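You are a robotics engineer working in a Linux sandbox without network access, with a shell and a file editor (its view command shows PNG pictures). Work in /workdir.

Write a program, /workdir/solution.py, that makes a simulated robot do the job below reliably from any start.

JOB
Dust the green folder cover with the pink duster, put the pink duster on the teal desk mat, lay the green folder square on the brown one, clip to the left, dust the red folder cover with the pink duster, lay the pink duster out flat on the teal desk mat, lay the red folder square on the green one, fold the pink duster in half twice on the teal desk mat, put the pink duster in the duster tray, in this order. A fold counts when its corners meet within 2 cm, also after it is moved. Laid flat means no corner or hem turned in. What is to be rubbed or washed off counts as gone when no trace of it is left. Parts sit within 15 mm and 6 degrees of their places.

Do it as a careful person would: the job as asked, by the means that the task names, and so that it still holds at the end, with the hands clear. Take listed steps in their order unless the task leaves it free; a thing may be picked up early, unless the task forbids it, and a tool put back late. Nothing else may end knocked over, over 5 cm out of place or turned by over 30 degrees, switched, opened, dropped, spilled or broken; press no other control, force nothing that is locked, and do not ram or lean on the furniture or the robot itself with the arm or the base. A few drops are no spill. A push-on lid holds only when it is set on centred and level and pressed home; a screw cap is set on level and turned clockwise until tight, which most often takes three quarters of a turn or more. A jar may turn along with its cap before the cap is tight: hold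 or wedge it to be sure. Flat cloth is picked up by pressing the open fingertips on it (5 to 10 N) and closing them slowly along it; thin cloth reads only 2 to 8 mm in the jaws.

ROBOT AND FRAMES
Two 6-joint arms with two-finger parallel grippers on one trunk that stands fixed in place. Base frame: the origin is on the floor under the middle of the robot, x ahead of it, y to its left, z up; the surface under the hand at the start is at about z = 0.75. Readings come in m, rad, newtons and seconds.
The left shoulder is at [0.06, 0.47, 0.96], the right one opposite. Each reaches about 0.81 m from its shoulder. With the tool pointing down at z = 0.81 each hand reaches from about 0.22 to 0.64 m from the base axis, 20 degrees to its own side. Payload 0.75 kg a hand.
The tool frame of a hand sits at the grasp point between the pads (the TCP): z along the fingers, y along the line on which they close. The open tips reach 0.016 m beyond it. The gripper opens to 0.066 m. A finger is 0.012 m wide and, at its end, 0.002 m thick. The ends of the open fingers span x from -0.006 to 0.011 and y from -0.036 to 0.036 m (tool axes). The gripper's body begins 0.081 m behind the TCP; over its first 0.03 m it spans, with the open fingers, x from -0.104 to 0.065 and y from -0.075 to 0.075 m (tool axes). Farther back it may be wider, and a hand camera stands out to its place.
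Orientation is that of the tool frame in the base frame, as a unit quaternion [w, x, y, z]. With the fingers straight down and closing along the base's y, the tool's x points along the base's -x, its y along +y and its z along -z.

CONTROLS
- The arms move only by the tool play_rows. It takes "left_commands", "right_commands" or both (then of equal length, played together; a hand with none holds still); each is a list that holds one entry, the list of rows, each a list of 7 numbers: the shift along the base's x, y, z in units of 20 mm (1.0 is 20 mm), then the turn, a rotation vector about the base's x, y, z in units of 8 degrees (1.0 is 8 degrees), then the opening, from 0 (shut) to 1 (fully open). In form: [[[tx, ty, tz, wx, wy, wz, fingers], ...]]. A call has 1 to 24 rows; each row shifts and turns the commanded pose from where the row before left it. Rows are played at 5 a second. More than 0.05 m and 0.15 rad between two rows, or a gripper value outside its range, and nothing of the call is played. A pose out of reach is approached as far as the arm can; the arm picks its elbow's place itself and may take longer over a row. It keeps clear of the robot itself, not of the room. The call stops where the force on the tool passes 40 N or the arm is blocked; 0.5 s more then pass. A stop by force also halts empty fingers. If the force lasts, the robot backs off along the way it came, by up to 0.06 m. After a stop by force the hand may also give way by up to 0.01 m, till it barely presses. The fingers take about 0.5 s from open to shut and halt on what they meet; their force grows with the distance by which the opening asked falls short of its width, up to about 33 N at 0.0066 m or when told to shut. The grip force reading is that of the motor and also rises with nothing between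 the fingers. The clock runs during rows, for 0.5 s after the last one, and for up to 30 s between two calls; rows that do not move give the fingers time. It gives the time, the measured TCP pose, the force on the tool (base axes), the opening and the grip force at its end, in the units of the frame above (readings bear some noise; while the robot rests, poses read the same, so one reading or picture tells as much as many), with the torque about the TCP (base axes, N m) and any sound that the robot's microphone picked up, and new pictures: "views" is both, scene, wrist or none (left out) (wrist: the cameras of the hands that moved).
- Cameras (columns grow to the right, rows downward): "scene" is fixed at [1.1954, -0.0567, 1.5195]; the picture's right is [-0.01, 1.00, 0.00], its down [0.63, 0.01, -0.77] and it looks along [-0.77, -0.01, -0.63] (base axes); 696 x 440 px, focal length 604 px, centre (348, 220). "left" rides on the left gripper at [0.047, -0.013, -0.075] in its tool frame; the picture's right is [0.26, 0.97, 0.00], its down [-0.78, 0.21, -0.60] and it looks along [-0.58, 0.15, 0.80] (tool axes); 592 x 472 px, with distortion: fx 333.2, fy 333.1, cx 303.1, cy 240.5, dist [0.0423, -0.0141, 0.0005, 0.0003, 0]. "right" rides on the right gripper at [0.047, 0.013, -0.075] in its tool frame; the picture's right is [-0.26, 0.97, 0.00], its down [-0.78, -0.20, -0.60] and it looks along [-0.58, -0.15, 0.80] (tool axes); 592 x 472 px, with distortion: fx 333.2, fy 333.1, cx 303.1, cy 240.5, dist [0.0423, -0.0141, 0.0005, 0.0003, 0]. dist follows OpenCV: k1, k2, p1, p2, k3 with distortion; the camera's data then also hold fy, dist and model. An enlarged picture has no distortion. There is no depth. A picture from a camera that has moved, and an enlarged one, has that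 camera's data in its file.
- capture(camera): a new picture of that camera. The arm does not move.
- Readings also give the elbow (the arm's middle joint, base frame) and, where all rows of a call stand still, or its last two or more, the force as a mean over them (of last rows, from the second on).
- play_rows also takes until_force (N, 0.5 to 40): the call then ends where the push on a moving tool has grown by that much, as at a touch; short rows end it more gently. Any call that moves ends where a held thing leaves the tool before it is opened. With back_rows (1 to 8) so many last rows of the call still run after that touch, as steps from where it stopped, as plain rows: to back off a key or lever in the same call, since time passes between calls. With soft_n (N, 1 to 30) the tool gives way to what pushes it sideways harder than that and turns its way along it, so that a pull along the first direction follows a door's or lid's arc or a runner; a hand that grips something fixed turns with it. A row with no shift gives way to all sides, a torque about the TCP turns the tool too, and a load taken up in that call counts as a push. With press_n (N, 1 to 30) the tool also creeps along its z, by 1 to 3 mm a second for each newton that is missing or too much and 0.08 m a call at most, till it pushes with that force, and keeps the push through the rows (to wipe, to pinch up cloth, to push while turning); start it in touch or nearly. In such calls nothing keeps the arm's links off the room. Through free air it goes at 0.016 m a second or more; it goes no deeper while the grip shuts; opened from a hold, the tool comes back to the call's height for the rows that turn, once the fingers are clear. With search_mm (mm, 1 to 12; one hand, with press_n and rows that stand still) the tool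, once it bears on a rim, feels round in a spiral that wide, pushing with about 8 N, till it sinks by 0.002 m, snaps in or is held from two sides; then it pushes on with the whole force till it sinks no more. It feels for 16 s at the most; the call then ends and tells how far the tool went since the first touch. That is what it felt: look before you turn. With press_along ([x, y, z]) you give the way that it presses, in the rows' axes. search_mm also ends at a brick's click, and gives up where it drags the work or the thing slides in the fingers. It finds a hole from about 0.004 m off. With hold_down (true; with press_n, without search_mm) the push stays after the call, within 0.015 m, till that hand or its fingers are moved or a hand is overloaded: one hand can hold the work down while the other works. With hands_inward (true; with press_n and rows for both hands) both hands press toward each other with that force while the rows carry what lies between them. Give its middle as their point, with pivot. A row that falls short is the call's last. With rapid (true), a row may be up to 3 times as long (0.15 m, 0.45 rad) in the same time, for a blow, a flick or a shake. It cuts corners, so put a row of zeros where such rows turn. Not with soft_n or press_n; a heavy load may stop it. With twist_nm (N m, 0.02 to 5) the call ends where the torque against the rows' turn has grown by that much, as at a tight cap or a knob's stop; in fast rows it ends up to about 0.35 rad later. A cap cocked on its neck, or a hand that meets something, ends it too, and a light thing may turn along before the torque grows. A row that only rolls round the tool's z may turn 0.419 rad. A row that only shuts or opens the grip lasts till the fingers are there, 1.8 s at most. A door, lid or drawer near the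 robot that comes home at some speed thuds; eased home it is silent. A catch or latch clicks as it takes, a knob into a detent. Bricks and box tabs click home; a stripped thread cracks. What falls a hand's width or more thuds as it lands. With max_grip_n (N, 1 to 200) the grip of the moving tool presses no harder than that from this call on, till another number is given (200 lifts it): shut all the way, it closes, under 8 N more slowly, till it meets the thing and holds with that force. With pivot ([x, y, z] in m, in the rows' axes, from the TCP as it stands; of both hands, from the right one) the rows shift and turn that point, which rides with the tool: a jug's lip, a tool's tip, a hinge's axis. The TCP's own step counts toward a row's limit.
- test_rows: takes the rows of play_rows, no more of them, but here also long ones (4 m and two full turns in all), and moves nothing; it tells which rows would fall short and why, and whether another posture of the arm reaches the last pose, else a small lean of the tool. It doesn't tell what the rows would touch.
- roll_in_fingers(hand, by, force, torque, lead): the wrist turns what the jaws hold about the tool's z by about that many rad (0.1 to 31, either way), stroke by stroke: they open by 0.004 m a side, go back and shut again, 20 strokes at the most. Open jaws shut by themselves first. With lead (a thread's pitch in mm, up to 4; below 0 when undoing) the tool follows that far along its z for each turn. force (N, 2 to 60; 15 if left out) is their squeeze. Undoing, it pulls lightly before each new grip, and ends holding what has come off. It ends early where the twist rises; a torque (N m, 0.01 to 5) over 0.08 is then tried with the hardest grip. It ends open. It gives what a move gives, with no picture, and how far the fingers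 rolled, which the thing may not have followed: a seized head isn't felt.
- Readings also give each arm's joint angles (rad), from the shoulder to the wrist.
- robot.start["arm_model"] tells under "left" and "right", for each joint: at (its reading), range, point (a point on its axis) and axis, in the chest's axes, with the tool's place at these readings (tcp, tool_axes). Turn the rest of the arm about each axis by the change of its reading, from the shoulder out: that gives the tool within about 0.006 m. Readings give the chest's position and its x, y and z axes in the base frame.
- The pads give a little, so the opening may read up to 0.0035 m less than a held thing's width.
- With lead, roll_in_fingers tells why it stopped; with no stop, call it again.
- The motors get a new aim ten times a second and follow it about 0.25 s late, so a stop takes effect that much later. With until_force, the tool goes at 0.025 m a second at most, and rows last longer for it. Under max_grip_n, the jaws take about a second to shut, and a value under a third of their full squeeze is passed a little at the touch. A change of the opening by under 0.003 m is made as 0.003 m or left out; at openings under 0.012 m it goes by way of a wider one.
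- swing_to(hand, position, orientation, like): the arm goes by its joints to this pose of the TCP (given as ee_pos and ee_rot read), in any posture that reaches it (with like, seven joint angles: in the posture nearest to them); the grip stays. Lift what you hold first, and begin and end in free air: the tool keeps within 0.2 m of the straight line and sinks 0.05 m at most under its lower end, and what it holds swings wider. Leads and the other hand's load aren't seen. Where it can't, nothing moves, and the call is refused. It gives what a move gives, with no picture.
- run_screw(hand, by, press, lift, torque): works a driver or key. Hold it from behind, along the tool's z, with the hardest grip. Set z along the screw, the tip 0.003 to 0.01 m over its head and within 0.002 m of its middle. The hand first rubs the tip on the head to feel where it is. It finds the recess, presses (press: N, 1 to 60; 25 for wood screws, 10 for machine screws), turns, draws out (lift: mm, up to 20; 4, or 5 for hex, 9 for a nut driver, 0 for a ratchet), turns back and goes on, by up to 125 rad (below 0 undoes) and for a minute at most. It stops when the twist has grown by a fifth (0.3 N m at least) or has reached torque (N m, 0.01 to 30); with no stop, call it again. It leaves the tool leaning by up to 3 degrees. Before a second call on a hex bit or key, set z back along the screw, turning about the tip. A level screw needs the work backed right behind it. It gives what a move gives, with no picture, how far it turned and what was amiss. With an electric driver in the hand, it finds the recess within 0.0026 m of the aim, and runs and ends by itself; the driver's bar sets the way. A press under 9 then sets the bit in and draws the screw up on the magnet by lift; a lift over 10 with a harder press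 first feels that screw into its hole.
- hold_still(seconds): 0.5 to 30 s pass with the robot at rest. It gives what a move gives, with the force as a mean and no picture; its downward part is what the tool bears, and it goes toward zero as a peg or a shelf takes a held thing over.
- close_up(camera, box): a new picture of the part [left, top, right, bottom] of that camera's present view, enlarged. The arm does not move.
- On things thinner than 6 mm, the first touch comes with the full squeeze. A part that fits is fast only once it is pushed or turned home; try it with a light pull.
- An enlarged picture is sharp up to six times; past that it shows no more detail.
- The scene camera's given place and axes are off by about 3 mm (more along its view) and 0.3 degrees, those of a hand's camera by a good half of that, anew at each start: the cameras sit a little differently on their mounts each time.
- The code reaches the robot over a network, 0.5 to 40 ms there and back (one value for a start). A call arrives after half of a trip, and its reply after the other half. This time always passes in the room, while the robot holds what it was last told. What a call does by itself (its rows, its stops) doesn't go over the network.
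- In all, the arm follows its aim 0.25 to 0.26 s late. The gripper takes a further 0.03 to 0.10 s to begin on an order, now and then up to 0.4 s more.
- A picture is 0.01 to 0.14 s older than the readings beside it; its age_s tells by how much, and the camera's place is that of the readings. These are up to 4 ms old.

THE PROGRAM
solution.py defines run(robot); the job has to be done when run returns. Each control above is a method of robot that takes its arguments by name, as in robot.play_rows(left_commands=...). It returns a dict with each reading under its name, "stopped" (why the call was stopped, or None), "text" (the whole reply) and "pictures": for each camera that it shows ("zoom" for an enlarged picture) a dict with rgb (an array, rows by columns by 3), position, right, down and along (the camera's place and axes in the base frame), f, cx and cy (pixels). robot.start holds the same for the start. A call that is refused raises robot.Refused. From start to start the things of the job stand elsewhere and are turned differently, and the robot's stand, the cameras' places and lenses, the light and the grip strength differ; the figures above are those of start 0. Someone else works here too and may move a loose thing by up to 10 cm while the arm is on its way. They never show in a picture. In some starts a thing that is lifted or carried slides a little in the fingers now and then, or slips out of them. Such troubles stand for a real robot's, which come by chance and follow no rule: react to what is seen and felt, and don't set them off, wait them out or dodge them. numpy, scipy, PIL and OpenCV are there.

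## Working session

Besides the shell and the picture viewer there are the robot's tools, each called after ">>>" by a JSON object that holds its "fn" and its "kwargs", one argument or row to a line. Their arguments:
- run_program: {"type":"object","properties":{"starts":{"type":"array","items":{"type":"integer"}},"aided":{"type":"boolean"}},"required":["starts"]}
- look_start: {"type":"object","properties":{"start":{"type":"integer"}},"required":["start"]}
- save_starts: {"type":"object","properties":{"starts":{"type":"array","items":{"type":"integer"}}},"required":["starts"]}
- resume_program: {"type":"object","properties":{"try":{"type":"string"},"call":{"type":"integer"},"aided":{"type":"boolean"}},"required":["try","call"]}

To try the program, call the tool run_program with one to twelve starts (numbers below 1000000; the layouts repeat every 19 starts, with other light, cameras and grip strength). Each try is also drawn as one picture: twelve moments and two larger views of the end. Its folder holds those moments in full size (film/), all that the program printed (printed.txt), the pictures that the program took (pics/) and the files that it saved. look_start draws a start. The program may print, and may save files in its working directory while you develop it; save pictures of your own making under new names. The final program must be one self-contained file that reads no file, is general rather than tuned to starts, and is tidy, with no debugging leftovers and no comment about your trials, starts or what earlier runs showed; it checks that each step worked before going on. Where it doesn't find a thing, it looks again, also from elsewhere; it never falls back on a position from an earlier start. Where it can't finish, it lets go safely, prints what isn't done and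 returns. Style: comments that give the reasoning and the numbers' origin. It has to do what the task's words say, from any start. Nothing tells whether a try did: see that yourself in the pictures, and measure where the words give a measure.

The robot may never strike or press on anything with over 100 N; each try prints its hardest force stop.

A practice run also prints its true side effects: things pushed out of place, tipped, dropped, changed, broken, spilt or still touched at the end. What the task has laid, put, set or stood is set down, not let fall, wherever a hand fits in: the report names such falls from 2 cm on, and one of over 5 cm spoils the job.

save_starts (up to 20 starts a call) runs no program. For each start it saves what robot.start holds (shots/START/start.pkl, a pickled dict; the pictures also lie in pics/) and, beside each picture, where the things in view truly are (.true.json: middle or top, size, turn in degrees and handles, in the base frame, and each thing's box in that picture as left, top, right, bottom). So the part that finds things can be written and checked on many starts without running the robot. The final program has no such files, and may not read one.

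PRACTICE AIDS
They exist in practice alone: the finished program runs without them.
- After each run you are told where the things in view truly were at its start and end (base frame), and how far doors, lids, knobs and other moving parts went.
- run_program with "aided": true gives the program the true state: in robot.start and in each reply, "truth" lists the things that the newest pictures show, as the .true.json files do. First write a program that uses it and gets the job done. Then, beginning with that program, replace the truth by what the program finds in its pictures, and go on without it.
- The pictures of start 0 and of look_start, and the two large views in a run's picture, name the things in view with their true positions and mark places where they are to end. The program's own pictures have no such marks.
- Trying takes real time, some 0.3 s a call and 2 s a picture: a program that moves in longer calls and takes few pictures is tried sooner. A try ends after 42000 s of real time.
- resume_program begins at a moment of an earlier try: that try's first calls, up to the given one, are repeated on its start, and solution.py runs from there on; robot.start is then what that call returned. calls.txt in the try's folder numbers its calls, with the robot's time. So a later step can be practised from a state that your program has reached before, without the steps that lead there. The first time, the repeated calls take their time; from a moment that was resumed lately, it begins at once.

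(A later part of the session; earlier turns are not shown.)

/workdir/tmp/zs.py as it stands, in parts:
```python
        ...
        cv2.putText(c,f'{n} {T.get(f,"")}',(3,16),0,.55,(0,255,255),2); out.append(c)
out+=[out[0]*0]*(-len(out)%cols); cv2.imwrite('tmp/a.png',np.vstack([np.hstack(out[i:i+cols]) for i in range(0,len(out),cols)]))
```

```bash
cd /workdir; for s in 10024 10025; do ls runs/028_start$s/pics/*.png | tail -32 | xargs -n1 basename | tr '\n' ' '; echo; cat runs/028_start$s/printed.txt; done
```

```text
508_zoom.png 509_zoom.png 510_zoom.png 511_left.png 511_right.png 512_zoom.png 518_left.png 518_right.png 524_zoom.png 525_zoom.png 526_zoom.png 527_left.png 527_right.png 528_zoom.png 533_left.png 533_right.png 538_left.png 538_right.png 543_zoom.png 544_right.png 545_right.png 550_right.png 552_zoom.png 553_right.png 558_right.png 560_zoom.png 561_left.png 567_left.png 568_zoom.png 575_left.png 584_zoom.png 585_zoom.png 
The duster is working loose, and is taken anew.
The duster is working loose, and is taken anew.
Done.
419_zoom.png 420_zoom.png 433_zoom.png 434_zoom.png 448_zoom.png 449_zoom.png 450_zoom.png 465_zoom.png 466_zoom.png 467_zoom.png 468_zoom.png 469_left.png 469_right.png 470_zoom.png 476_left.png 476_right.png 480_left.png 480_right.png 485_zoom.png 486_right.png 487_right.png 493_right.png 495_zoom.png 496_right.png 501_right.png 503_zoom.png 504_left.png 509_left.png 510_zoom.png 518_left.png 527_zoom.png 528_zoom.png 
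Done.
```

```bash
cd /workdir; cat > tmp/sheet.py <<'E'
import sys,cv2,numpy as np
out=[];W=int(sys.argv[1]);cols=int(sys.argv[2])
for f in sys.argv[3:]:
    im=cv2.imread(f); H=int(W*.8); k=min(W/im.shape[1],H/im.shape[0]); im=cv2.resize(im,None,fx=k,fy=k,interpolation=cv2.INTER_AREA); c=np.zeros((H,W,3),'u1'); c[:im.shape[0],:im.shape[1]]=im[:H,:W]
    cv2.putText(c,f.split('start')[-1].replace('/pics',''),(3,16),0,.55,(0,255,255),2); out.append(c)
out+=[out[0]*0]*(-len(out)%cols); cv2.imwrite('tmp/a.png',np.vstack([np.hstack(out[i:i+cols]) for i in range(0,len(out),cols)]))
E
A=runs/028_start10024/pics; B=runs/028_start10025/pics
python tmp/sheet.py 480 4 $A/558_right.png $A/567_left.png $A/575_left.png $A/585_zoom.png $B/501_right.png $B/509_left.png $B/518_left.png $B/528_zoom.png; tail -32 runs/028_start10024/calls.txt | tr '\n' ';'; echo; tail -32 runs/028_start10025/calls.txt | tr '\n' ';'
```

```text
506 776.5 s play_rows;507 779.2 s play_rows;508 780.4 s play_rows;509 781.3 s play_rows;510 783.4 s play_rows;511 784.9 s play_rows;512 788.1 s play_rows;513 788.1 s close_up;514 792.5 s play_rows;515 793.7 s play_rows;516 794.8 s play_rows;517 796.0 s play_rows;518 798.7 s play_rows;519 800.0 s play_rows;520 800.0 s close_up;521 802.8 s play_rows;522 805.5 s play_rows;523 806.9 s play_rows;524 808.2 s play_rows;525 809.3 s play_rows;526 811.5 s play_rows;527 811.5 s capture;528 815.2 s play_rows;529 816.7 s play_rows;530 818.2 s play_rows;531 819.5 s play_rows;532 820.6 s play_rows;533 821.6 s play_rows;534 822.7 s play_rows;535 826.0 s play_rows;536 826.0 s close_up;537 826.1 s close_up;
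450 645.2 s play_rows;451 647.8 s play_rows;452 648.9 s play_rows;453 649.9 s play_rows;454 652.1 s play_rows;455 653.7 s play_rows;456 656.9 s play_rows;457 656.9 s close_up;458 661.1 s play_rows;459 662.3 s play_rows;460 663.5 s play_rows;461 664.4 s play_rows;462 667.1 s play_rows;463 669.0 s play_rows;464 669.0 s close_up;465 672.2 s play_rows;466 674.8 s play_rows;467 676.1 s play_rows;468 677.4 s play_rows;469 678.6 s play_rows;470 680.7 s play_rows;471 680.7 s capture;472 684.3 s play_rows;473 685.6 s play_rows;474 687.2 s play_rows;475 688.5 s play_rows;476 689.6 s play_rows;477 690.6 s play_rows;478 691.7 s play_rows;479 695.0 s play_rows;480 695.0 s close_up;481 695.0 s close_up;
```

View /workdir/tmp/a.png

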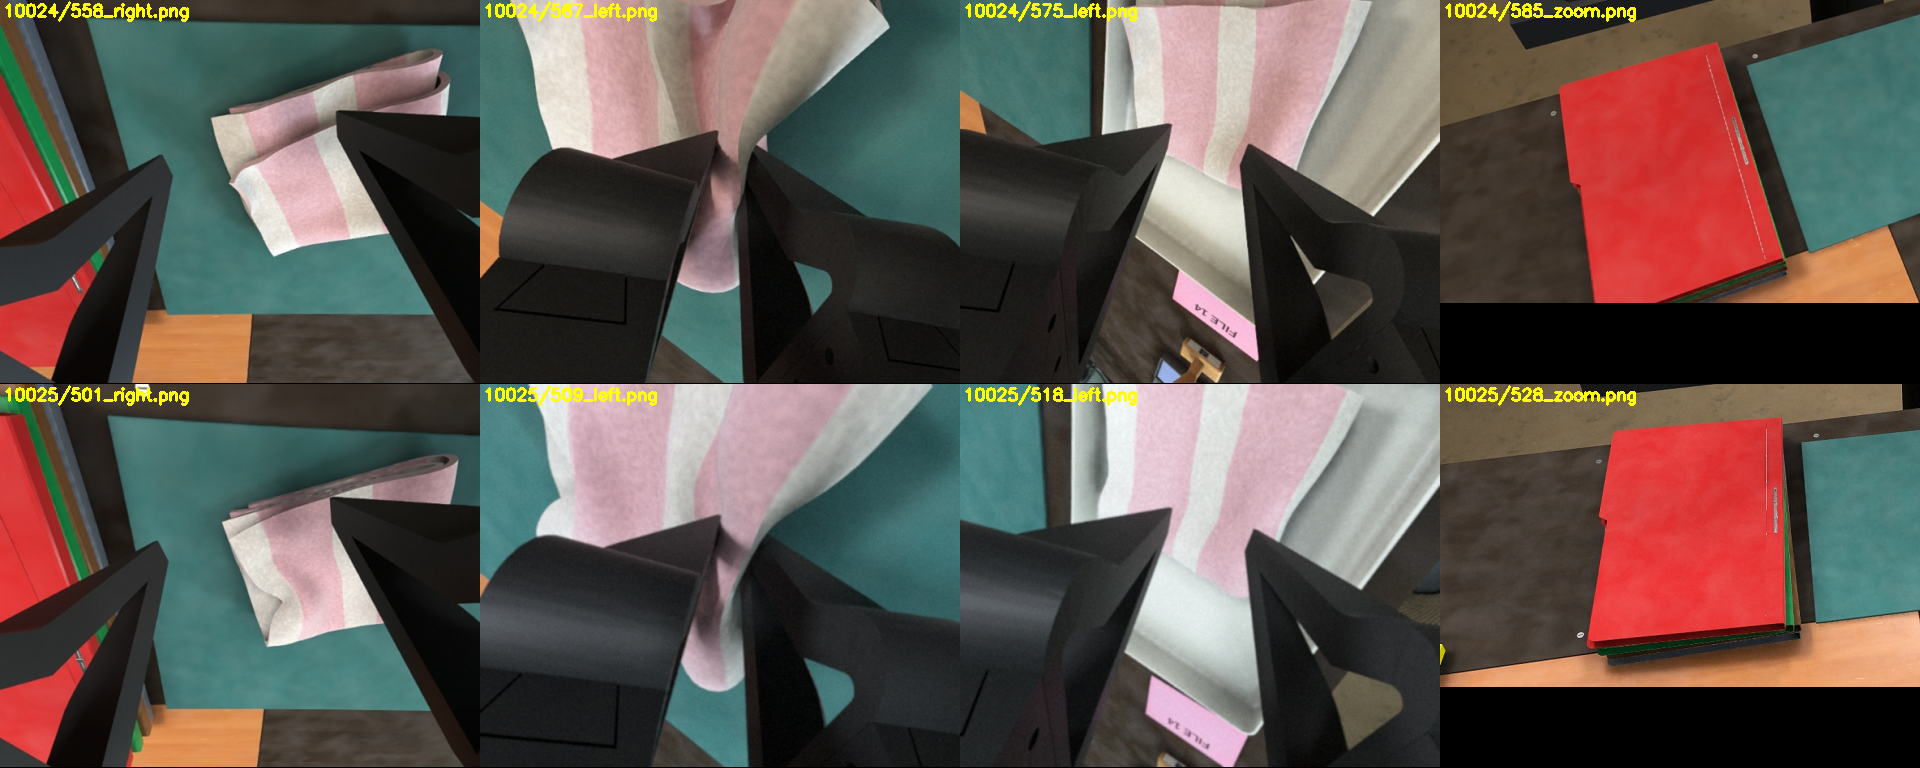

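```bash
cd /workdir; A=runs/028_start10024/pics; python tmp/sheet.py 480 4 $A/526_zoom.png $A/533_left.png $A/538_left.png $A/538_right.png $A/543_zoom.png $A/544_right.png $A/545_right.png $A/550_right.png $A/552_zoom.png $A/553_right.png $A/560_zoom.png $A/561_left.png
```

```text
(no output)
```

View /workdir/tmp/a.png

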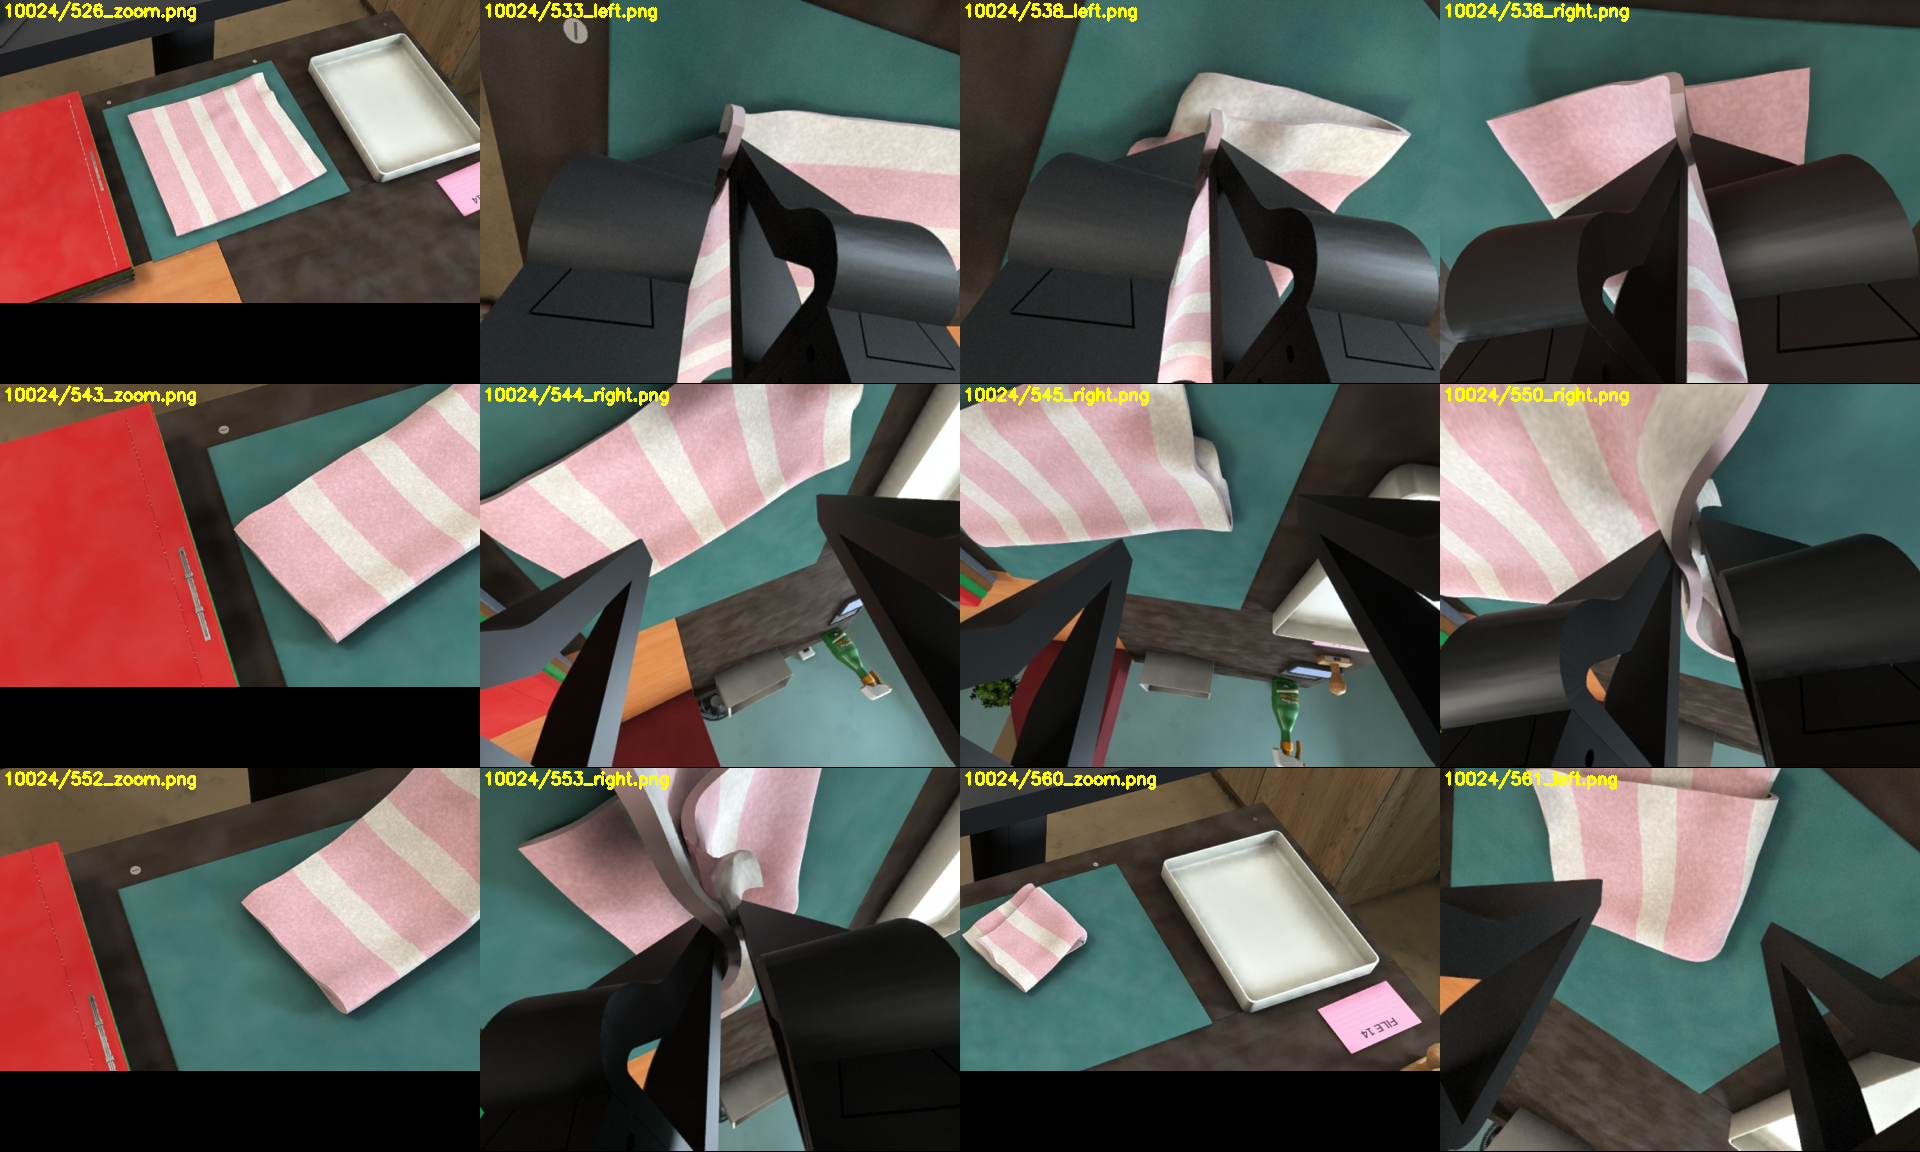

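```bash
cd /workdir; for r in 024 025 026 027; do for d in runs/${r}_start*; do echo -n "$d L$(( ${d##*start} % 19 )) "; grep -h "bottom\|derived" $d/trace.txt | tr '\n' ' ' | cut -c1-230; echo; done; done; grep -n "def find_corner" -A42 dev/m_see.py; grep -n "def find_hem" -A24 dev/m_see.py; grep -n "def note_corners" -A10 dev/m_dbg.py
```

```text
runs/024_start7012 L1 ## bottom [[373 30 790] [455 -254 806] [415 -278 764] [321 3 760]] 0.58 0.806  # err bottom [-1 0] [4 -1] 

runs/024_start7013 L2 ## bottom [[369 19 793] [455 -253 802] [402 -273 764] [311 9 758]] 0.59 0.802  # err bottom [-1 0] [-3 1] 

runs/024_start7015 L4 ## bottom [[334 -14 790] [346 -313 812] [293 -314 765] [279 -17 760]] 0.58 0.812  # err bottom [-3 -3] [-2 1] 

runs/024_start7018 L7 ## bottom [[364 21 793] [447 -256 805] [405 -269 765] [316 11 763]] 0.55 0.805  # err bottom [-4 -4] [0 -2] 

runs/024_start7019 L8 ## bottom [[380 25 792] [471 -256 804] [427 -276 764] [328 1 759]] 0.58 0.804  # err bottom [-2 -2] [-6 2] 

runs/024_start7021 L10 ## bottom [[342 -71 781] [359 -362 814] [309 -377 764] [286 -82 765]] 0.57 0.814  # err bottom [-1 -3] [-4 2] 

runs/024_start7022 L11 ## bottom [[357 3 794] [450 -284 801] [401 -303 764] [306 -23 765]] 0.59 0.801  # err bottom [-8 -26] [-8 -17] 

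runs/024_start7023 L12 ## bottom [[372 10 800] [453 -267 806] [412 -283 761] [328 1 759]] 0.56 0.806  # err bottom [-1 -3] [-5 2] 

runs/024_start7024 L13 ## bottom [[436 17 803] [529 -267 804] [484 -282 764] [383 -4 766]] 0.58 0.806  # err bottom [-3 -4] [-5 2] 

runs/024_start7025 L14 ## bottom [[338 -15 789] [347 -309 816] [294 -310 762] [286 -14 760]] 0.58 0.816  # err bottom [-1 -2] [-5 5] 

runs/024_start7028 L17 ## bottom [[385 19 792] [474 -272 802] [419 -278 761] [336 6 759]] 0.59 0.802  # err bottom [-3 -2] [-6 4] 

runs/024_start7029 L18 ## bottom [[392 23 796] [485 -266 805] [438 -276 764] [340 2 758]] 0.58 0.805  # err bottom [-1 -1] [-2 0] 

runs/025_start7011 L0 ## bottom [[380 23 802] [473 -255 803] [427 -273 759] [340 7 762]] 0.56 0.803  # err bottom [-2 -2] [-2 1] 

runs/025_start7014 L3 ## bottom [[335 -25 814] [397 -303 806] [342 -318 763] [280 -30 757]] 0.58 0.814  # err bottom [-2 6] [-6 2] 

runs/025_start7016 L5 ## bottom [[361 -17 806] [424 -300 802] [369 -310 764] [308 -20 760]] 0.58 0.806  # err bottom [-1 -1] [-4 -2] 

runs/025_start7017 L6 
runs/025_start7020 L9 ## bottom [[344 -14 791] [359 -312 810] [303 -314 762] [290 -21 761]] 0.57 0.81  # err bottom [-1 -1] [-1 0] 

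runs/025_start7026 L15 ## bottom [[370 -22 808] [440 -304 804] [386 -314 763] [332 -23 765]] 0.53 0.81  # err bottom [-3 1] [-6 4] 

runs/025_start7027 L16 ## bottom [[362 19 794] [456 -261 805] [409 -275 762] [314 4 757]] 0.57 0.805  # err bottom [-2 0] [-8 5] 

runs/025_start7031 L1 
runs/025_start7040 L10 ## bottom [[341 -70 789] [361 -362 815] [311 -377 764] [291 -82 766]] 0.56 0.815  # err bottom [-2 3] [-5 4] 

runs/025_start7041 L11 ## bottom [[367 17 793] [453 -263 797] [403 -282 763] [308 -2 758]] 0.58 0.799  # err bottom [-3 -1] [-5 4] 

runs/025_start7043 L13 ## bottom [[436 16 801] [534 -265 796] [480 -272 763] [386 8 757]] 0.58 0.807  # err bottom [-1 -3] [-4 3] 

runs/025_start7048 L18 ## bottom [[395 19 785] [487 -256 786] [444 -273 765] [344 5 762]] 0.58 0.799  # err bottom [-3 -2] [-5 0] 

runs/026_start8019 L1 # at bottom [325 3] [418 -278] 

runs/026_start8020 L2 # at bottom [315 13] [402 -266] 

runs/026_start8021 L3 # at bottom [272 -34] [345 -317] 

runs/026_start8022 L4 # at bottom [288 -12] [293 -303] 

runs/026_start8024 L6 # at bottom [316 -12] [313 -303] 

runs/026_start8025 L7 # at bottom [301 7] [390 -271] 

runs/026_start8026 L8 # at bottom [332 1] [431 -272] 

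runs/026_start8027 L9 # at bottom [309 -36] [322 -326] 

runs/026_start8028 L10 # at bottom [303 -77] [307 -371] 

runs/026_start8030 L12 # at bottom [324 17] [406 -261] 

runs/026_start8032 L14 # at bottom [272 -14] [280 -305] 

runs/026_start8035 L17 
runs/027_start9006 L0 ## bottom [[383 22 798] [469 -261 806] [422 -272 764] [336 12 757]] 0.56 0.806  # err bottom [-2 -2] [-2 2] 

runs/027_start9007 L1 ## bottom [[372 32 794] [452 -255 810] [417 -268 765] [326 13 762]] 0.54 0.81  # err bottom [-1 -1] [3 0] 

runs/027_start9008 L2 ## bottom [[368 23 792] [456 -252 805] [412 -282 761] [314 -3 759]] 0.59 0.805  # err bottom [-3 0] [-4 2] 

runs/027_start9010 L4 ## bottom [[334 -8 792] [344 -304 811] [294 -309 764] [282 -13 758]] 0.57 0.812  # err bottom [-3 -2] [-2 0] 

runs/027_start9011 L5 ## bottom [[359 -12 796] [418 -297 805] [367 -312 764] [305 -22 766]] 0.58 0.807  # err bottom [-4 -3] [-4 -1] 

runs/027_start9013 L7 ## bottom [[365 31 792] [452 -250 805] [409 -264 765] [312 14 759]] 0.58 0.805  # err bottom [-2 -4] [-1 -3] 

runs/027_start9014 L8 ## bottom [[386 19 788] [473 -252 808] [436 -279 765] [335 -2 765]] 0.56 0.808  # err bottom [-3 -1] [-5 2] 

runs/027_start9016 L10 ## bottom [[348 -72 784] [363 -359 811] [310 -372 764] [300 -77 765]] 0.57 0.812  # err bottom [-1 0] [-4 3] 

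runs/027_start9018 L12 ## bottom [[370 29 795] [452 -255 803] [410 -273 760] [325 9 765]] 0.57 0.804  # err bottom [-2 0] [-6 4] 

runs/027_start9019 L13 ## bottom [[439 20 799] [533 -255 801] [482 -271 764] [386 11 766]] 0.58 0.805  # err bottom [-4 -4] [-7 2] 

runs/027_start9020 L14 ## bottom [[337 -6 793] [342 -305 813] [283 -305 764] [283 -8 757]] 0.58 0.813  # err bottom [-2 -1] [-6 5] 

runs/027_start9023 L17 ## bottom [[387 25 789] [469 -262 802] [426 -285 761] [333 -4 759]] 0.58 0.802  # err bottom [0 -1] [-3 3] 

304:def find_corner(view, image, guess, first, second, thickness=0.006, reach=0.03):
305-    """The corner of the cloth whose edges face those two ways, or None if it is not near the guess."""
306-    corner, clarity = guess, []
307-    for outward, other, inset, within in ((first, second, reach + 0.005, reach), (second, first, 0.014, reach),
308-                                          (first, second, 0.014, 0.010), (second, first, 0.012, 0.006)):
309-        offset, fall = find_hem(view, image, corner - inset * other, outward, within, thickness)
310-        corner = corner + offset * outward
311-        clarity.append(fall)
312-    return corner if min(clarity[2:]) > 0.35 else None
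293:def find_hem(view, image, point, outward, reach, thickness):
294-    """How far outward of the point the cloth ends, along 16 mm of its edge, and how clearly (0 to 1).
295-    The point is at the height of the cloth's top; an edge that faces the camera shows its foot."""
296-    point = point - thickness * Z * ((view.position - point) @ outward > 0)
297-    steps = np.arange(-reach - 0.004, reach + 0.004, 0.0005)
298-    grid = point + steps[:, None, None] * outward + np.linspace(-0.008, 0.008, 9)[:, None] * np.cross(Z, outward)
299-    fall = np.nan_to_num(np.correlate(view.sample(image, grid).mean(1), np.repeat([1, -1], 8) / 8))
300-    best = fall.argmax()
301-    return steps[best + 8] - 0.00025, fall[best]
302-
303-
304-def find_corner(view, image, guess, first, second, thickness=0.006, reach=0.03):
305-    """The corner of the cloth whose edges face those two ways, or None if it is not near the guess."""
306-    corner, clarity = guess, []
307-    for outward, other, inset, within in ((first, second, reach + 0.005, reach), (second, first, 0.014, reach),
308-                                          (first, second, 0.014, 0.010), (second, first, 0.012, 0.006)):
309-        offset, fall = find_hem(view, image, corner - inset * other, outward, within, thickness)
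310-        corner = corner + offset * outward
311-        clarity.append(fall)
312-    return corner if min(clarity[2:]) > 0.35 else None
46:def note_corners(tag,corners,which,fresh=True):
47-    if fresh:
48-        T=truth_now(tag); show_cloth(tag.split()[0],T)
49-        if tag in('wrist','bottom'):
50-            for h in G['job'].hands: keep(tag,h.view(),T)
51-    if 'o' in G: note('# err',tag,*[None if c is None else mm((c-G['o'][k]-G.get('bias',0))[:2]) for c,k in zip(corners,which)])
52-    else: note('# at',tag,*[None if c is None else mm(c[:2]) for c in corners])
53-def note_find(desk,how,colour,pose,share):
54-    note('## find',how,colour,mm(pose.middle),round(np.degrees(pose.yaw),1),round(share,2))
55-def inspect(j,hand,corner,across,seen):
56-    T=truth_now('inspect',Pose(*corner,0)); show_cloth('inspect',T); ahead=np.cross(across,Z); T['packet']=corner,across
```

```bash
cd /workdir; grep -n "def trace" -A12 dev/m_dbg.py; awk '/### dust the red/{f=1} f' runs/026_start8030/trace.txt | grep -n "moved\|rub_along\|push" | sed -n 44,100p | cut -c1-190
```

```text
12:def trace(h,l,options):
13-    s=h.side
14-    f=sys._getframe(2)
15-    while f.f_code.co_name in('to','by','play','steer','travel','go','rub_along'): f=f.f_back
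16-    extra=(l['stopped'] or '')[:90]+' '.join(x.replace('approached as far as the arm can','')[:140] for x in l['text'].split('\n') if 'reach' in x or 'sound' in x or 'heard' in x)
17-    q=l[s+'_joint angles']
18-    note(f"{sys._getframe(1).f_code.co_name=='settle' and 'SWING ' or ''}{f.f_code.co_name[:10]}:{f.f_lineno} t={l['time_s']:.1f} {s[0]} {mm(h.tip)} e={mm(h.tip-h.aim)} ln={np.degrees(np.arccos(np.clip(-h.rot[2,2],-1,1))):.0f} F={np.round(h.force).astype(int).tolist()} w={h.width*1000:.1f} g={l[s+'_grasp_force']:.0f} {'q4=%.1f'%q[4] if abs(q[4])>1.7 else ''} {extra}")
19-def keep(tag,view,things):
20-    """saves a view with the truth, for offline tests"""
21-    n=G['n']=G.get('n',0)+1; v=copy.copy(view); name=f'v{n:03d}_{tag.split()[0]}_{view.hand or "scene"}'
22-    cv2.imwrite(name+'.png',np.clip(view.rgb[...,::-1],0,255).astype('u1')); v.rgb=None
23-    pickle.dump(dict(view=v.__dict__,truth=things,mat=G['job'].desk.mat and G['job'].desk.mat.__dict__,hands={h.side:(h.tip,h.rot,h.width) for h in G['job'].hands}),open(name+'.pkl','wb'))
24-def truth_now(tag,at=None,half=.22):
197:# moved? red [87 -28 0] 0.61
205:# moved? red [-1 0 0] 0.58
210:# push 0 4.5 4.9
211:# moved? red [0 0 0] 0.57
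214:# push 1 3.8 4.9
215:# moved? red [8 0 0] 0.7
218:# push 2 3.2 5.8
219:# moved? red [0 0 0] 0.58
222:# push 3 4.8 5.6
223:# moved? red [11 0 0] 0.74
235:# push 0 7.0 4.5
238:# push 1 5.3 4.7
241:# push 2 3.3 6.7
244:# push 3 2.8 7.1
249:# push 4 5.5 6.1
254:# push 5 6.5 6.4
257:# push 6 -1.4 6.9
260:# push 6 0.7 4.9
263:# push 6 2.1 4.0
266:# push 7 3.6 5.9
287:push_spine:1517 t=523.4 l [473 435 997] e=[4 3 -2] ln=2 F=[-9 -1 -3] w=66.0 g=0  
288:# moved? red [0 0 0] 0.95
289:push:1476 t=525.4 l [535 337 839] e=[5 5 5] ln=1 F=[2 0 3] w=66.0 g=0  
290:push:1477 t=526.5 l [529 332 813] e=[4 6 3] ln=0 F=[3 0 3] w=66.0 g=0  
291:push:1478 t=527.4 l [529 331 804] e=[3 6 1] ln=0 F=[-3 1 3] w=66.0 g=0  
294:push:1482 t=530.8 l [541 432 825] e=[4 1 -8] ln=1 F=[11 -2 -2] w=66.0 g=0  
295:push:1483 t=531.7 l [535 433 810] e=[2 3 -8] ln=0 F=[11 -2 -3] w=66.0 g=0  
296:push:1484 t=532.6 l [538 425 807] e=[4 4 0] ln=1 F=[3 0 2] w=66.0 g=0  
297:push:1486 t=533.6 l [536 414 799] e=[4 6 4] ln=1 F=[2 1 2] w=66.0 g=0  
298:push:1489 t=534.7 l [531 364 794] e=[4 11 2] ln=0 F=[-9 4 6] w=66.0 g=0  
299:push:1490 t=535.4 l [530 355 794] e=[3 12 1] ln=0 F=[-9 5 5] w=66.0 g=0  
300:push:1491 t=537.1 l [529 375 897] e=[-1 1 -16] ln=2 F=[0 0 -5] w=66.0 g=0  
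304:push_spine:1517 t=544.3 l [473 393 1000] e=[4 2 1] ln=2 F=[-10 1 -4] w=66.0 g=0  
305:push_spine:1517 t=544.3 r [485 73 799] e=[-2 -5 -3] ln=55 F=[-6 -8 5] w=66.0 g=0  
306:# moved? red [0 0 0] 0.93
307:push_spine:1521 t=545.5 r [487 103 788] e=[-2 -6 -5] ln=55 F=[-8 -10 4] w=66.0 g=0  
308:push_spine:1522 t=546.9 r [491 126 783] e=[3 -8 -9] ln=55 F=[-10 -13 5] w=66.0 g=0  
309:push:1476 t=548.8 l [532 294 836] e=[5 4 2] ln=1 F=[1 -1 2] w=66.0 g=0  
310:push:1477 t=549.7 l [526 290 814] e=[4 4 1] ln=0 F=[3 -2 2] w=66.0 g=0  
311:push:1478 t=550.7 l [527 290 807] e=[3 4 2] ln=0 F=[-3 2 3] w=66.0 g=0  
315:push:1482 t=554.9 l [537 389 824] e=[0 0 -9] ln=1 F=[12 -2 -3] w=66.0 g=0  
316:push:1483 t=555.9 l [538 389 813] e=[1 0 -6] ln=1 F=[8 -2 0] w=66.0 g=0  
317:push:1484 t=557.0 l [537 387 807] e=[3 5 3] ln=1 F=[-1 1 3] w=66.0 g=0  
318:push:1486 t=558.0 l [531 371 793] e=[-1 5 0] ln=1 F=[-10 3 1] w=66.0 g=0  
319:push:1489 t=558.9 l [535 335 795] e=[4 15 -1] ln=1 F=[-10 5 2] w=66.0 g=0  
320:push:1490 t=559.8 l [532 318 796] e=[6 12 0] ln=0 F=[2 1 3] w=66.0 g=0  
321:push:1491 t=561.5 l [530 338 901] e=[1 2 -15] ln=1 F=[0 1 -4] w=66.0 g=0  
322:push_spine:1528 t=563.3 r [480 56 785] e=[-10 2 -15] ln=55 F=[8 8 -7] w=66.0 g=0  
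328:# moved? red [0 0 0] 0.95
338:# moved? green [0 0 0] 0.58
348:# moved? green [0 -3 0] 0.42
351:push:1476 t=605.8 r [458 -535 848] e=[-3 0 7] ln=2 F=[2 -1 3] w=0.0 g=25  
352:push:1477 t=606.9 r [461 -536 821] e=[-4 -1 7] ln=0 F=[1 -1 4] w=0.0 g=25  
353:push:1478 t=607.8 r [461 -534 811] e=[-4 0 6] ln=0 F=[1 -1 3] w=0.0 g=26  
356:push:1482 t=611.2 r [459 -628 841] e=[-7 7 1] ln=1 F=[-8 4 0] w=0.0 g=26  
357:push:1483 t=612.3 r [468 -634 818] e=[-5 7 3] ln=0 F=[-3 2 2] w=0.0 g=26  
358:push:1484 t=613.3 r [467 -633 806] e=[-4 1 5] ln=0 F=[1 -2 4] w=0.0 g=26  
```

```bash
cd /workdir; awk '/### dust the red/{f=1} f' runs/026_start8030/trace.txt | sed -n '62,200p' | grep -v "^##" | cut -c1-120 | awk '{printf "%s%s", $0, (/^# moved/||/hold_aside/?"\n":" | ")}' | sed 's/rub:1[0-9]* //g; s/ g=[0-9]* *//g' | cut -c1-260 | tail -48
```

```text
# cal left 95 [0 0 0] [-0.   0.   0.1] | # cal right 94 [0 1 1] [-0.1  0.  -0. ] | # at wrist [355 68] [346 -228] | pinch:898 t=310.7 l [363 50 811] e=[2 2 3] ln=8 F=[0 0 4] w=33.7| pinch:898 t=310.7 r [350 -208 813] e=[-4 0 6] ln=7 F=[1 2 4] w=33.7| # off low
hold_aside:1079 t=318.9 r [360 -205 901] e=[-8 2 -6] ln=8 F=[0 3 -5] w=2.4
hold_aside:1080 t=321.9 l [183 129 1160] e=[3 -2 -3] ln=8 F=[4 -9 6] w=2.4
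hold_aside:1080 t=321.9 r [183 -122 1162] e=[3 8 -1] ln=7 F=[4 10 7] w=2.4
t=325.9 l [505 330 821] e=[-7 1 -3] ln=2 F=[-9 2 2] w=2.4| t=325.9 r [403 144 886] e=[-5 0 -8] ln=33 F=[-10 -15 1] w=2.4| # moved? red [0 0 0] 0.68
t=327.1 l [530 327 806] e=[-2 -2 9] ln=1 F=[-13 2 13] w=2.4| t=327.1 r [419 144 859] e=[-5 -2 -8] ln=33 F=[-10 -15 1] w=2.4| t=330.6 l [636 350 805] e=[0 -2 4] ln=1 F=[-18 2 7] w=2.4| t=330.6 r [506 172 860] e=[-5 -1 -12] ln=58 F=[-12 -15 2] w=2.4| # push 0 5.
t=333.2 l [339 319 807] e=[10 2 1] ln=1 F=[7 -2 4] w=2.4| t=333.2 r [260 112 862] e=[-1 -5 -13] ln=33 F=[4 12 -3] w=2.4| # push 1 7.6 4.7 | # moved? red [5 0 0] 0.73
t=335.9 l [636 295 805] e=[-1 -5 3] ln=5 F=[-17 3 9] w=2.4| t=335.9 r [507 128 862] e=[-3 -3 -10] ln=44 F=[-12 -14 1] w=2.4| # push 2 7.8 5.0 | # moved? red [0 0 0] 0.54
t=338.7 l [335 267 807] e=[5 2 1] ln=1 F=[6 -3 -1] w=2.4| t=338.7 r [254 61 868] e=[-3 -5 -9] ln=33 F=[3 10 -3] w=2.4| # push 3 3.1 6.0 | # moved? red [7 0 0] 0.74
t=341.3 l [632 243 805] e=[-7 -4 2] ln=9 F=[-16 5 6] w=2.4| t=341.3 r [504 76 867] e=[-1 -6 -7] ln=33 F=[-11 -12 0] w=2.4| # push 4 5.2 6.2 | # moved? red [0 0 0] 0.64
t=343.9 l [338 215 807] e=[7 3 2] ln=1 F=[7 -5 3] w=2.4| t=343.9 r [250 12 868] e=[-3 -3 -8] ln=33 F=[4 8 -3] w=2.4| # push 5 6.4 4.9 | # moved? red [0 0 0] 0.78
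t=347.8 l [334 223 806] e=[2 10 3] ln=1 F=[-4 8 9] w=2.4| t=347.8 r [250 15 866] e=[-4 -1 -7] ln=33 F=[3 9 -2] w=2.4| # push 6 8.4 5.7 | # moved? red [0 0 0] 0.78
t=353.2 l [641 229 805] e=[2 8 0] ln=12 F=[-4 1 5] w=2.4| t=353.2 r [499 61 855] e=[-4 2 -19] ln=33 F=[12 14 -2] w=2.4| # push 7 5.0 6.4 | # moved? red [0 0 0] 0.67
t=357.8 l [631 371 805] e=[-4 -8 -1] ln=1 F=[-2 -2 4] w=2.4| t=357.8 r [498 176 867] e=[-2 -4 -9] ln=58 F=[-9 -14 3] w=2.4| # push 8 6.1 6.4 | # moved? red [0 0 0] 0.59
t=362.8 l [328 370 808] e=[1 0 1] ln=2 F=[7 -3 -3] w=2.4| t=362.8 r [264 160 873] e=[1 -8 -4] ln=34 F=[-4 -12 0] w=2.4| # push 9 -0.4 6.7 | t=366.6 l [330 372 806] e=[3 2 2] ln=1 F=[6 -3 2] w=2.4| t=366.6 r [265 164 868] e=[2 -4 -6] ln=34 F=[-3 -13 0] w=2.4| #
hold_aside:1079 t=368.0 l [323 375 900] e=[-4 4 -4] ln=2 F=[0 1 -4] w=2.4
hold_aside:1079 t=368.0 r [265 165 949] e=[2 -3 -25] ln=32 F=[0 1 -4] w=2.4
hold_aside:1080 t=371.6 l [186 127 1157] e=[6 -4 -6] ln=8 F=[3 -11 7] w=2.4
hold_aside:1080 t=371.6 r [180 -124 1164] e=[0 7 1] ln=7 F=[3 10 6] w=2.4
t=375.6 l [496 336 824] e=[-4 0 0] ln=2 F=[-10 2 2] w=2.4| t=375.6 r [394 149 888] e=[-4 -1 -6] ln=33 F=[-10 -16 -1] w=2.4| # moved? red [0 0 0] 0.68
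t=376.8 l [520 335 807] e=[0 -2 10] ln=1 F=[-13 2 13] w=2.4| t=376.8 r [410 151 862] e=[-5 -2 -5] ln=33 F=[-11 -16 1] w=2.4| t=381.4 l [316 372 808] e=[3 0 2] ln=1 F=[5 -4 0] w=2.4| t=381.4 r [254 159 869] e=[2 -10 -7] ln=33 F=[-3 -13 1] w=2.4| # push 0 2.8 6.
t=385.8 l [330 226 808] e=[7 11 4] ln=1 F=[-6 8 11] w=2.4| t=385.8 r [239 15 865] e=[-8 -2 -9] ln=33 F=[3 9 -2] w=2.4| # push 1 10.2 5.9 | # moved? red [1 0 0] 0.81
hold_aside:1079 t=387.2 l [322 221 895] e=[-1 7 -8] ln=2 F=[-1 0 -5] w=2.4
hold_aside:1079 t=387.2 r [239 13 961] e=[-7 -4 -13] ln=33 F=[-2 1 -5] w=2.4
hold_aside:1080 t=390.3 l [184 128 1160] e=[4 -3 -3] ln=8 F=[2 -10 6] w=2.4
hold_aside:1080 t=390.3 r [180 -125 1163] e=[0 5 0] ln=7 F=[3 9 6] w=2.4
t=394.5 l [495 341 823] e=[-5 5 -1] ln=2 F=[-9 2 1] w=2.4| t=394.5 r [394 146 887] e=[-4 -4 -7] ln=33 F=[-9 -15 -1] w=2.4| # moved? red [0 0 0] 0.65
t=395.7 l [517 337 805] e=[-3 -1 8] ln=1 F=[-12 2 13] w=2.4| t=395.7 r [408 151 860] e=[-7 -2 -7] ln=33 F=[-10 -17 -1] w=2.4| t=398.9 l [317 375 807] e=[4 3 0] ln=1 F=[6 -2 -3] w=2.4| t=398.9 r [250 164 857] e=[-3 -5 -19] ln=33 F=[3 15 -4] w=2.4| # push 0 1.1 
hold_aside:1079 t=407.8 l [315 376 900] e=[2 4 -5] ln=2 F=[0 1 -4] w=2.4
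hold_aside:1079 t=407.8 r [252 164 950] e=[0 -5 -24] ln=32 F=[1 1 -5] w=2.4
hold_aside:1080 t=411.4 l [186 130 1161] e=[6 0 -2] ln=8 F=[4 -10 8] w=2.4
hold_aside:1080 t=411.4 r [181 -123 1162] e=[1 7 -1] ln=7 F=[2 10 7] w=2.4
t=415.2 l [476 344 825] e=[-2 4 1] ln=2 F=[-9 1 1] w=2.4| t=415.2 r [375 148 888] e=[-5 -4 -6] ln=33 F=[-8 -14 -1] w=2.4| # moved? red [0 0 0] 0.64
t=416.4 l [496 342 805] e=[-1 0 8] ln=1 F=[-12 2 13] w=2.4| t=416.4 r [389 152 860] e=[-8 -4 -7] ln=33 F=[-9 -14 2] w=2.4| t=419.5 l [293 369 810] e=[4 4 2] ln=1 F=[7 -1 -3] w=2.4| t=419.5 r [240 156 860] e=[0 -4 -18] ln=33 F=[2 14 -3] w=2.4| # push 0 1.2 6.8 
t=429.7 l [597 373 805] e=[-1 -3 1] ln=2 F=[-14 1 6] w=2.4| t=429.7 r [479 189 864] e=[-3 -3 -10] ln=58 F=[-10 -15 2] w=2.4| # push 1 4.8 6.9 | # moved? red [87 -28 0] 0.61
hold_aside:1079 t=431.1 l [598 375 886] e=[0 0 -19] ln=4 F=[0 1 -5] w=2.4
hold_aside:1079 t=431.1 r [479 190 940] e=[-2 -2 -34] ln=62 F=[3 6 -4] w=2.4
hold_aside:1080 t=434.9 l [186 129 1161] e=[6 -2 -2] ln=8 F=[3 -10 7] w=2.4
```

```bash
cd /workdir; cat tmp/track.py; cat dev/ed.py; grep -n "^FOLDER\|^TAB\|^TRAY_\|^MAT_" dev/m_see.py; grep -n "def sample" -A8 dev/m_see.py; cat dev/xf.py | head -20
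```

```text
import sys,glob,json,numpy as np,cv2,re
sys.path.insert(0,'/workdir/tmp'); import final_028 as s
from multiprocessing import Pool
def view(f):
    j=json.load(open(f[:-4]+'.json')); j['rgb']=cv2.imread(f)[...,::-1].copy(); return s.View(j)
def go(a):
    d,col,x,y=a; z=s.GREEN_TOP if col=='green' else s.RED_TOP; pose=s.Pose(x,y,z,0); out=[]; last=None
    T={int(l.split()[0]):l.split()[1] for l in open(d+'/calls.txt')}
    for f in sorted(glob.glob(d+'/pics/*_zoom.png')):
        n=int(f.split('/')[-1][:3]); v=view(f)
        try: p,sh=s.locate(v,col,z,pose)
        except Exception as e: continue
        if sh>.35:
            if last is None or np.linalg.norm(p.middle-last)>.007 and sh>.8 or np.linalg.norm(p.middle-last)>.017:
                out.append(f'{n}@{T.get(n)}:({p.middle[0]*1000:.0f},{p.middle[1]*1000:.0f},{np.degrees(p.yaw):.0f})s{sh:.2f}'); last=p.middle
            if sh>.5: pose=p
    return d[-5:],col,out
if __name__=='__main__':
    A=[]
    for st,x,y in[(10026,.499,.27),(10029,.424,.287),(10030,.491,.276),(10031,.459,.284),(10024,.504,.27),(10025,.481,.27)]:
        A+=[(f'runs/028_start{st}','green',x,y-.014),(f'runs/028_start{st}','red',x,y+.014)]
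    for r in Pool(8).map(go,A): print(*r)
def sub(f,old,new,n=1):
    s=open(f).read(); assert s.count(old)==n,(f,old[:60],s.count(old)); open(f,'w').write(s.replace(old,new))
def between(f,a,b,new):
    s=open(f).read(); i=s.index(a); j=s.index(b,i) if b else len(s); open(f,'w').write(s[:i]+new+s[j:])
M,J,S,D='dev/m_move.py','dev/m_job.py','dev/m_see.py','dev/m_dbg.py'
6:TABLE_TOP, MAT_TOP, CLOTH_TOP = 0.750, 0.754, 0.759
7:MAT_SIZE, FOLDER_SIZE, TRAY_SIZE = (0.33, 0.37), (0.365, 0.233), (0.29, 0.225)
8:FOLDER_THICKNESS, TAB, TRAY_TOP = 0.014, 0.011, 0.785
9:MAT_COLOUR = vec(69, 117, 111)          # in neutral light
129:MAT_OUTLINE = outline(rectangle(*MAT_SIZE))
130:TRAY_OUTLINE = outline(rectangle(*TRAY_SIZE))
131:FOLDER_CORNERS = rectangle(*FOLDER_SIZE)[:3] + [
133:FOLDER_OUTLINE = outline(FOLDER_CORNERS)
57:    def sample(self, image, points):
58-        """Values of a picture-sized array at the points; NaN outside the picture."""
59-        uv = self.pixels(points)
60-        return ndimage.map_coordinates(image, [uv[..., 1], uv[..., 0]], order=1, cval=np.nan, output=np.float32)
61-
62-    def box(self, points, margin=6):
63-        uv = self.pixels(points)
64-        size = self.rgb.shape[1::-1]
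65-        low = np.clip(uv.min(0) - margin, 0, np.subtract(size, 40))

def choose(steps,duster,folders):
    def soft(f):
        def g():
            try: f()
            except Failed as e: print('  soft',e); let_go_safely(duster,folders)
        return g
    def sq():
        d=duster.desk; g=d.find('green',GREEN_TOP); keepf,keepp=d.find,d.protrusion; st=Pose(.48,-.425,.778,0); folders.stack_top=folders.beneath=st
        L=[(st.at(0,.13),Y,.015),(st.at(0,-.15),-Y,.03),(st.at(-.2,0),-X,.02),(st.at(.2,0),X,.02)]
        d.find=lambda c,h,n=None:n; d.protrusion=lambda c,p:L.pop() if L else keepp(c,p)
        try: folders.square('green','brown',st.moved(0,0,z=.014))
        finally: d.find,d.protrusion=keepf,keepp
    def one(h):
        duster.take_near_corners(); duster.hold_aside(); h.width=0; h.holding=False; raise Slipped('x')
    steps=dict(steps,a=lambda:one(duster.left),b=lambda:one(duster.right),c=lambda:(globals().update(find_hem=lambda *a:(0.,1.)),setattr(duster.desk.robot,'minw',.005),duster.second_fold([duster.desk.mat.at(-.13,.145),duster.desk.mat.at(-.13,-.145)]),duster.nudge(duster.desk.mat.at(-.13,-.05),Y,.008*X),duster.even_up(duster.desk.mat.at(-.13,-.05),Y),setattr(duster.desk.robot,'minw',.01)),e=sq,
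      d=lambda:(setattr(duster,'packet',(duster.desk.mat.at(-.13,-.145),Y)),duster.into_tray(folders.tray)))
    steps.pop("put the duster in the tray"); steps['k']=steps.pop("leave the stack square")
    return {k:soft(f) for k,f in steps.items()}
```

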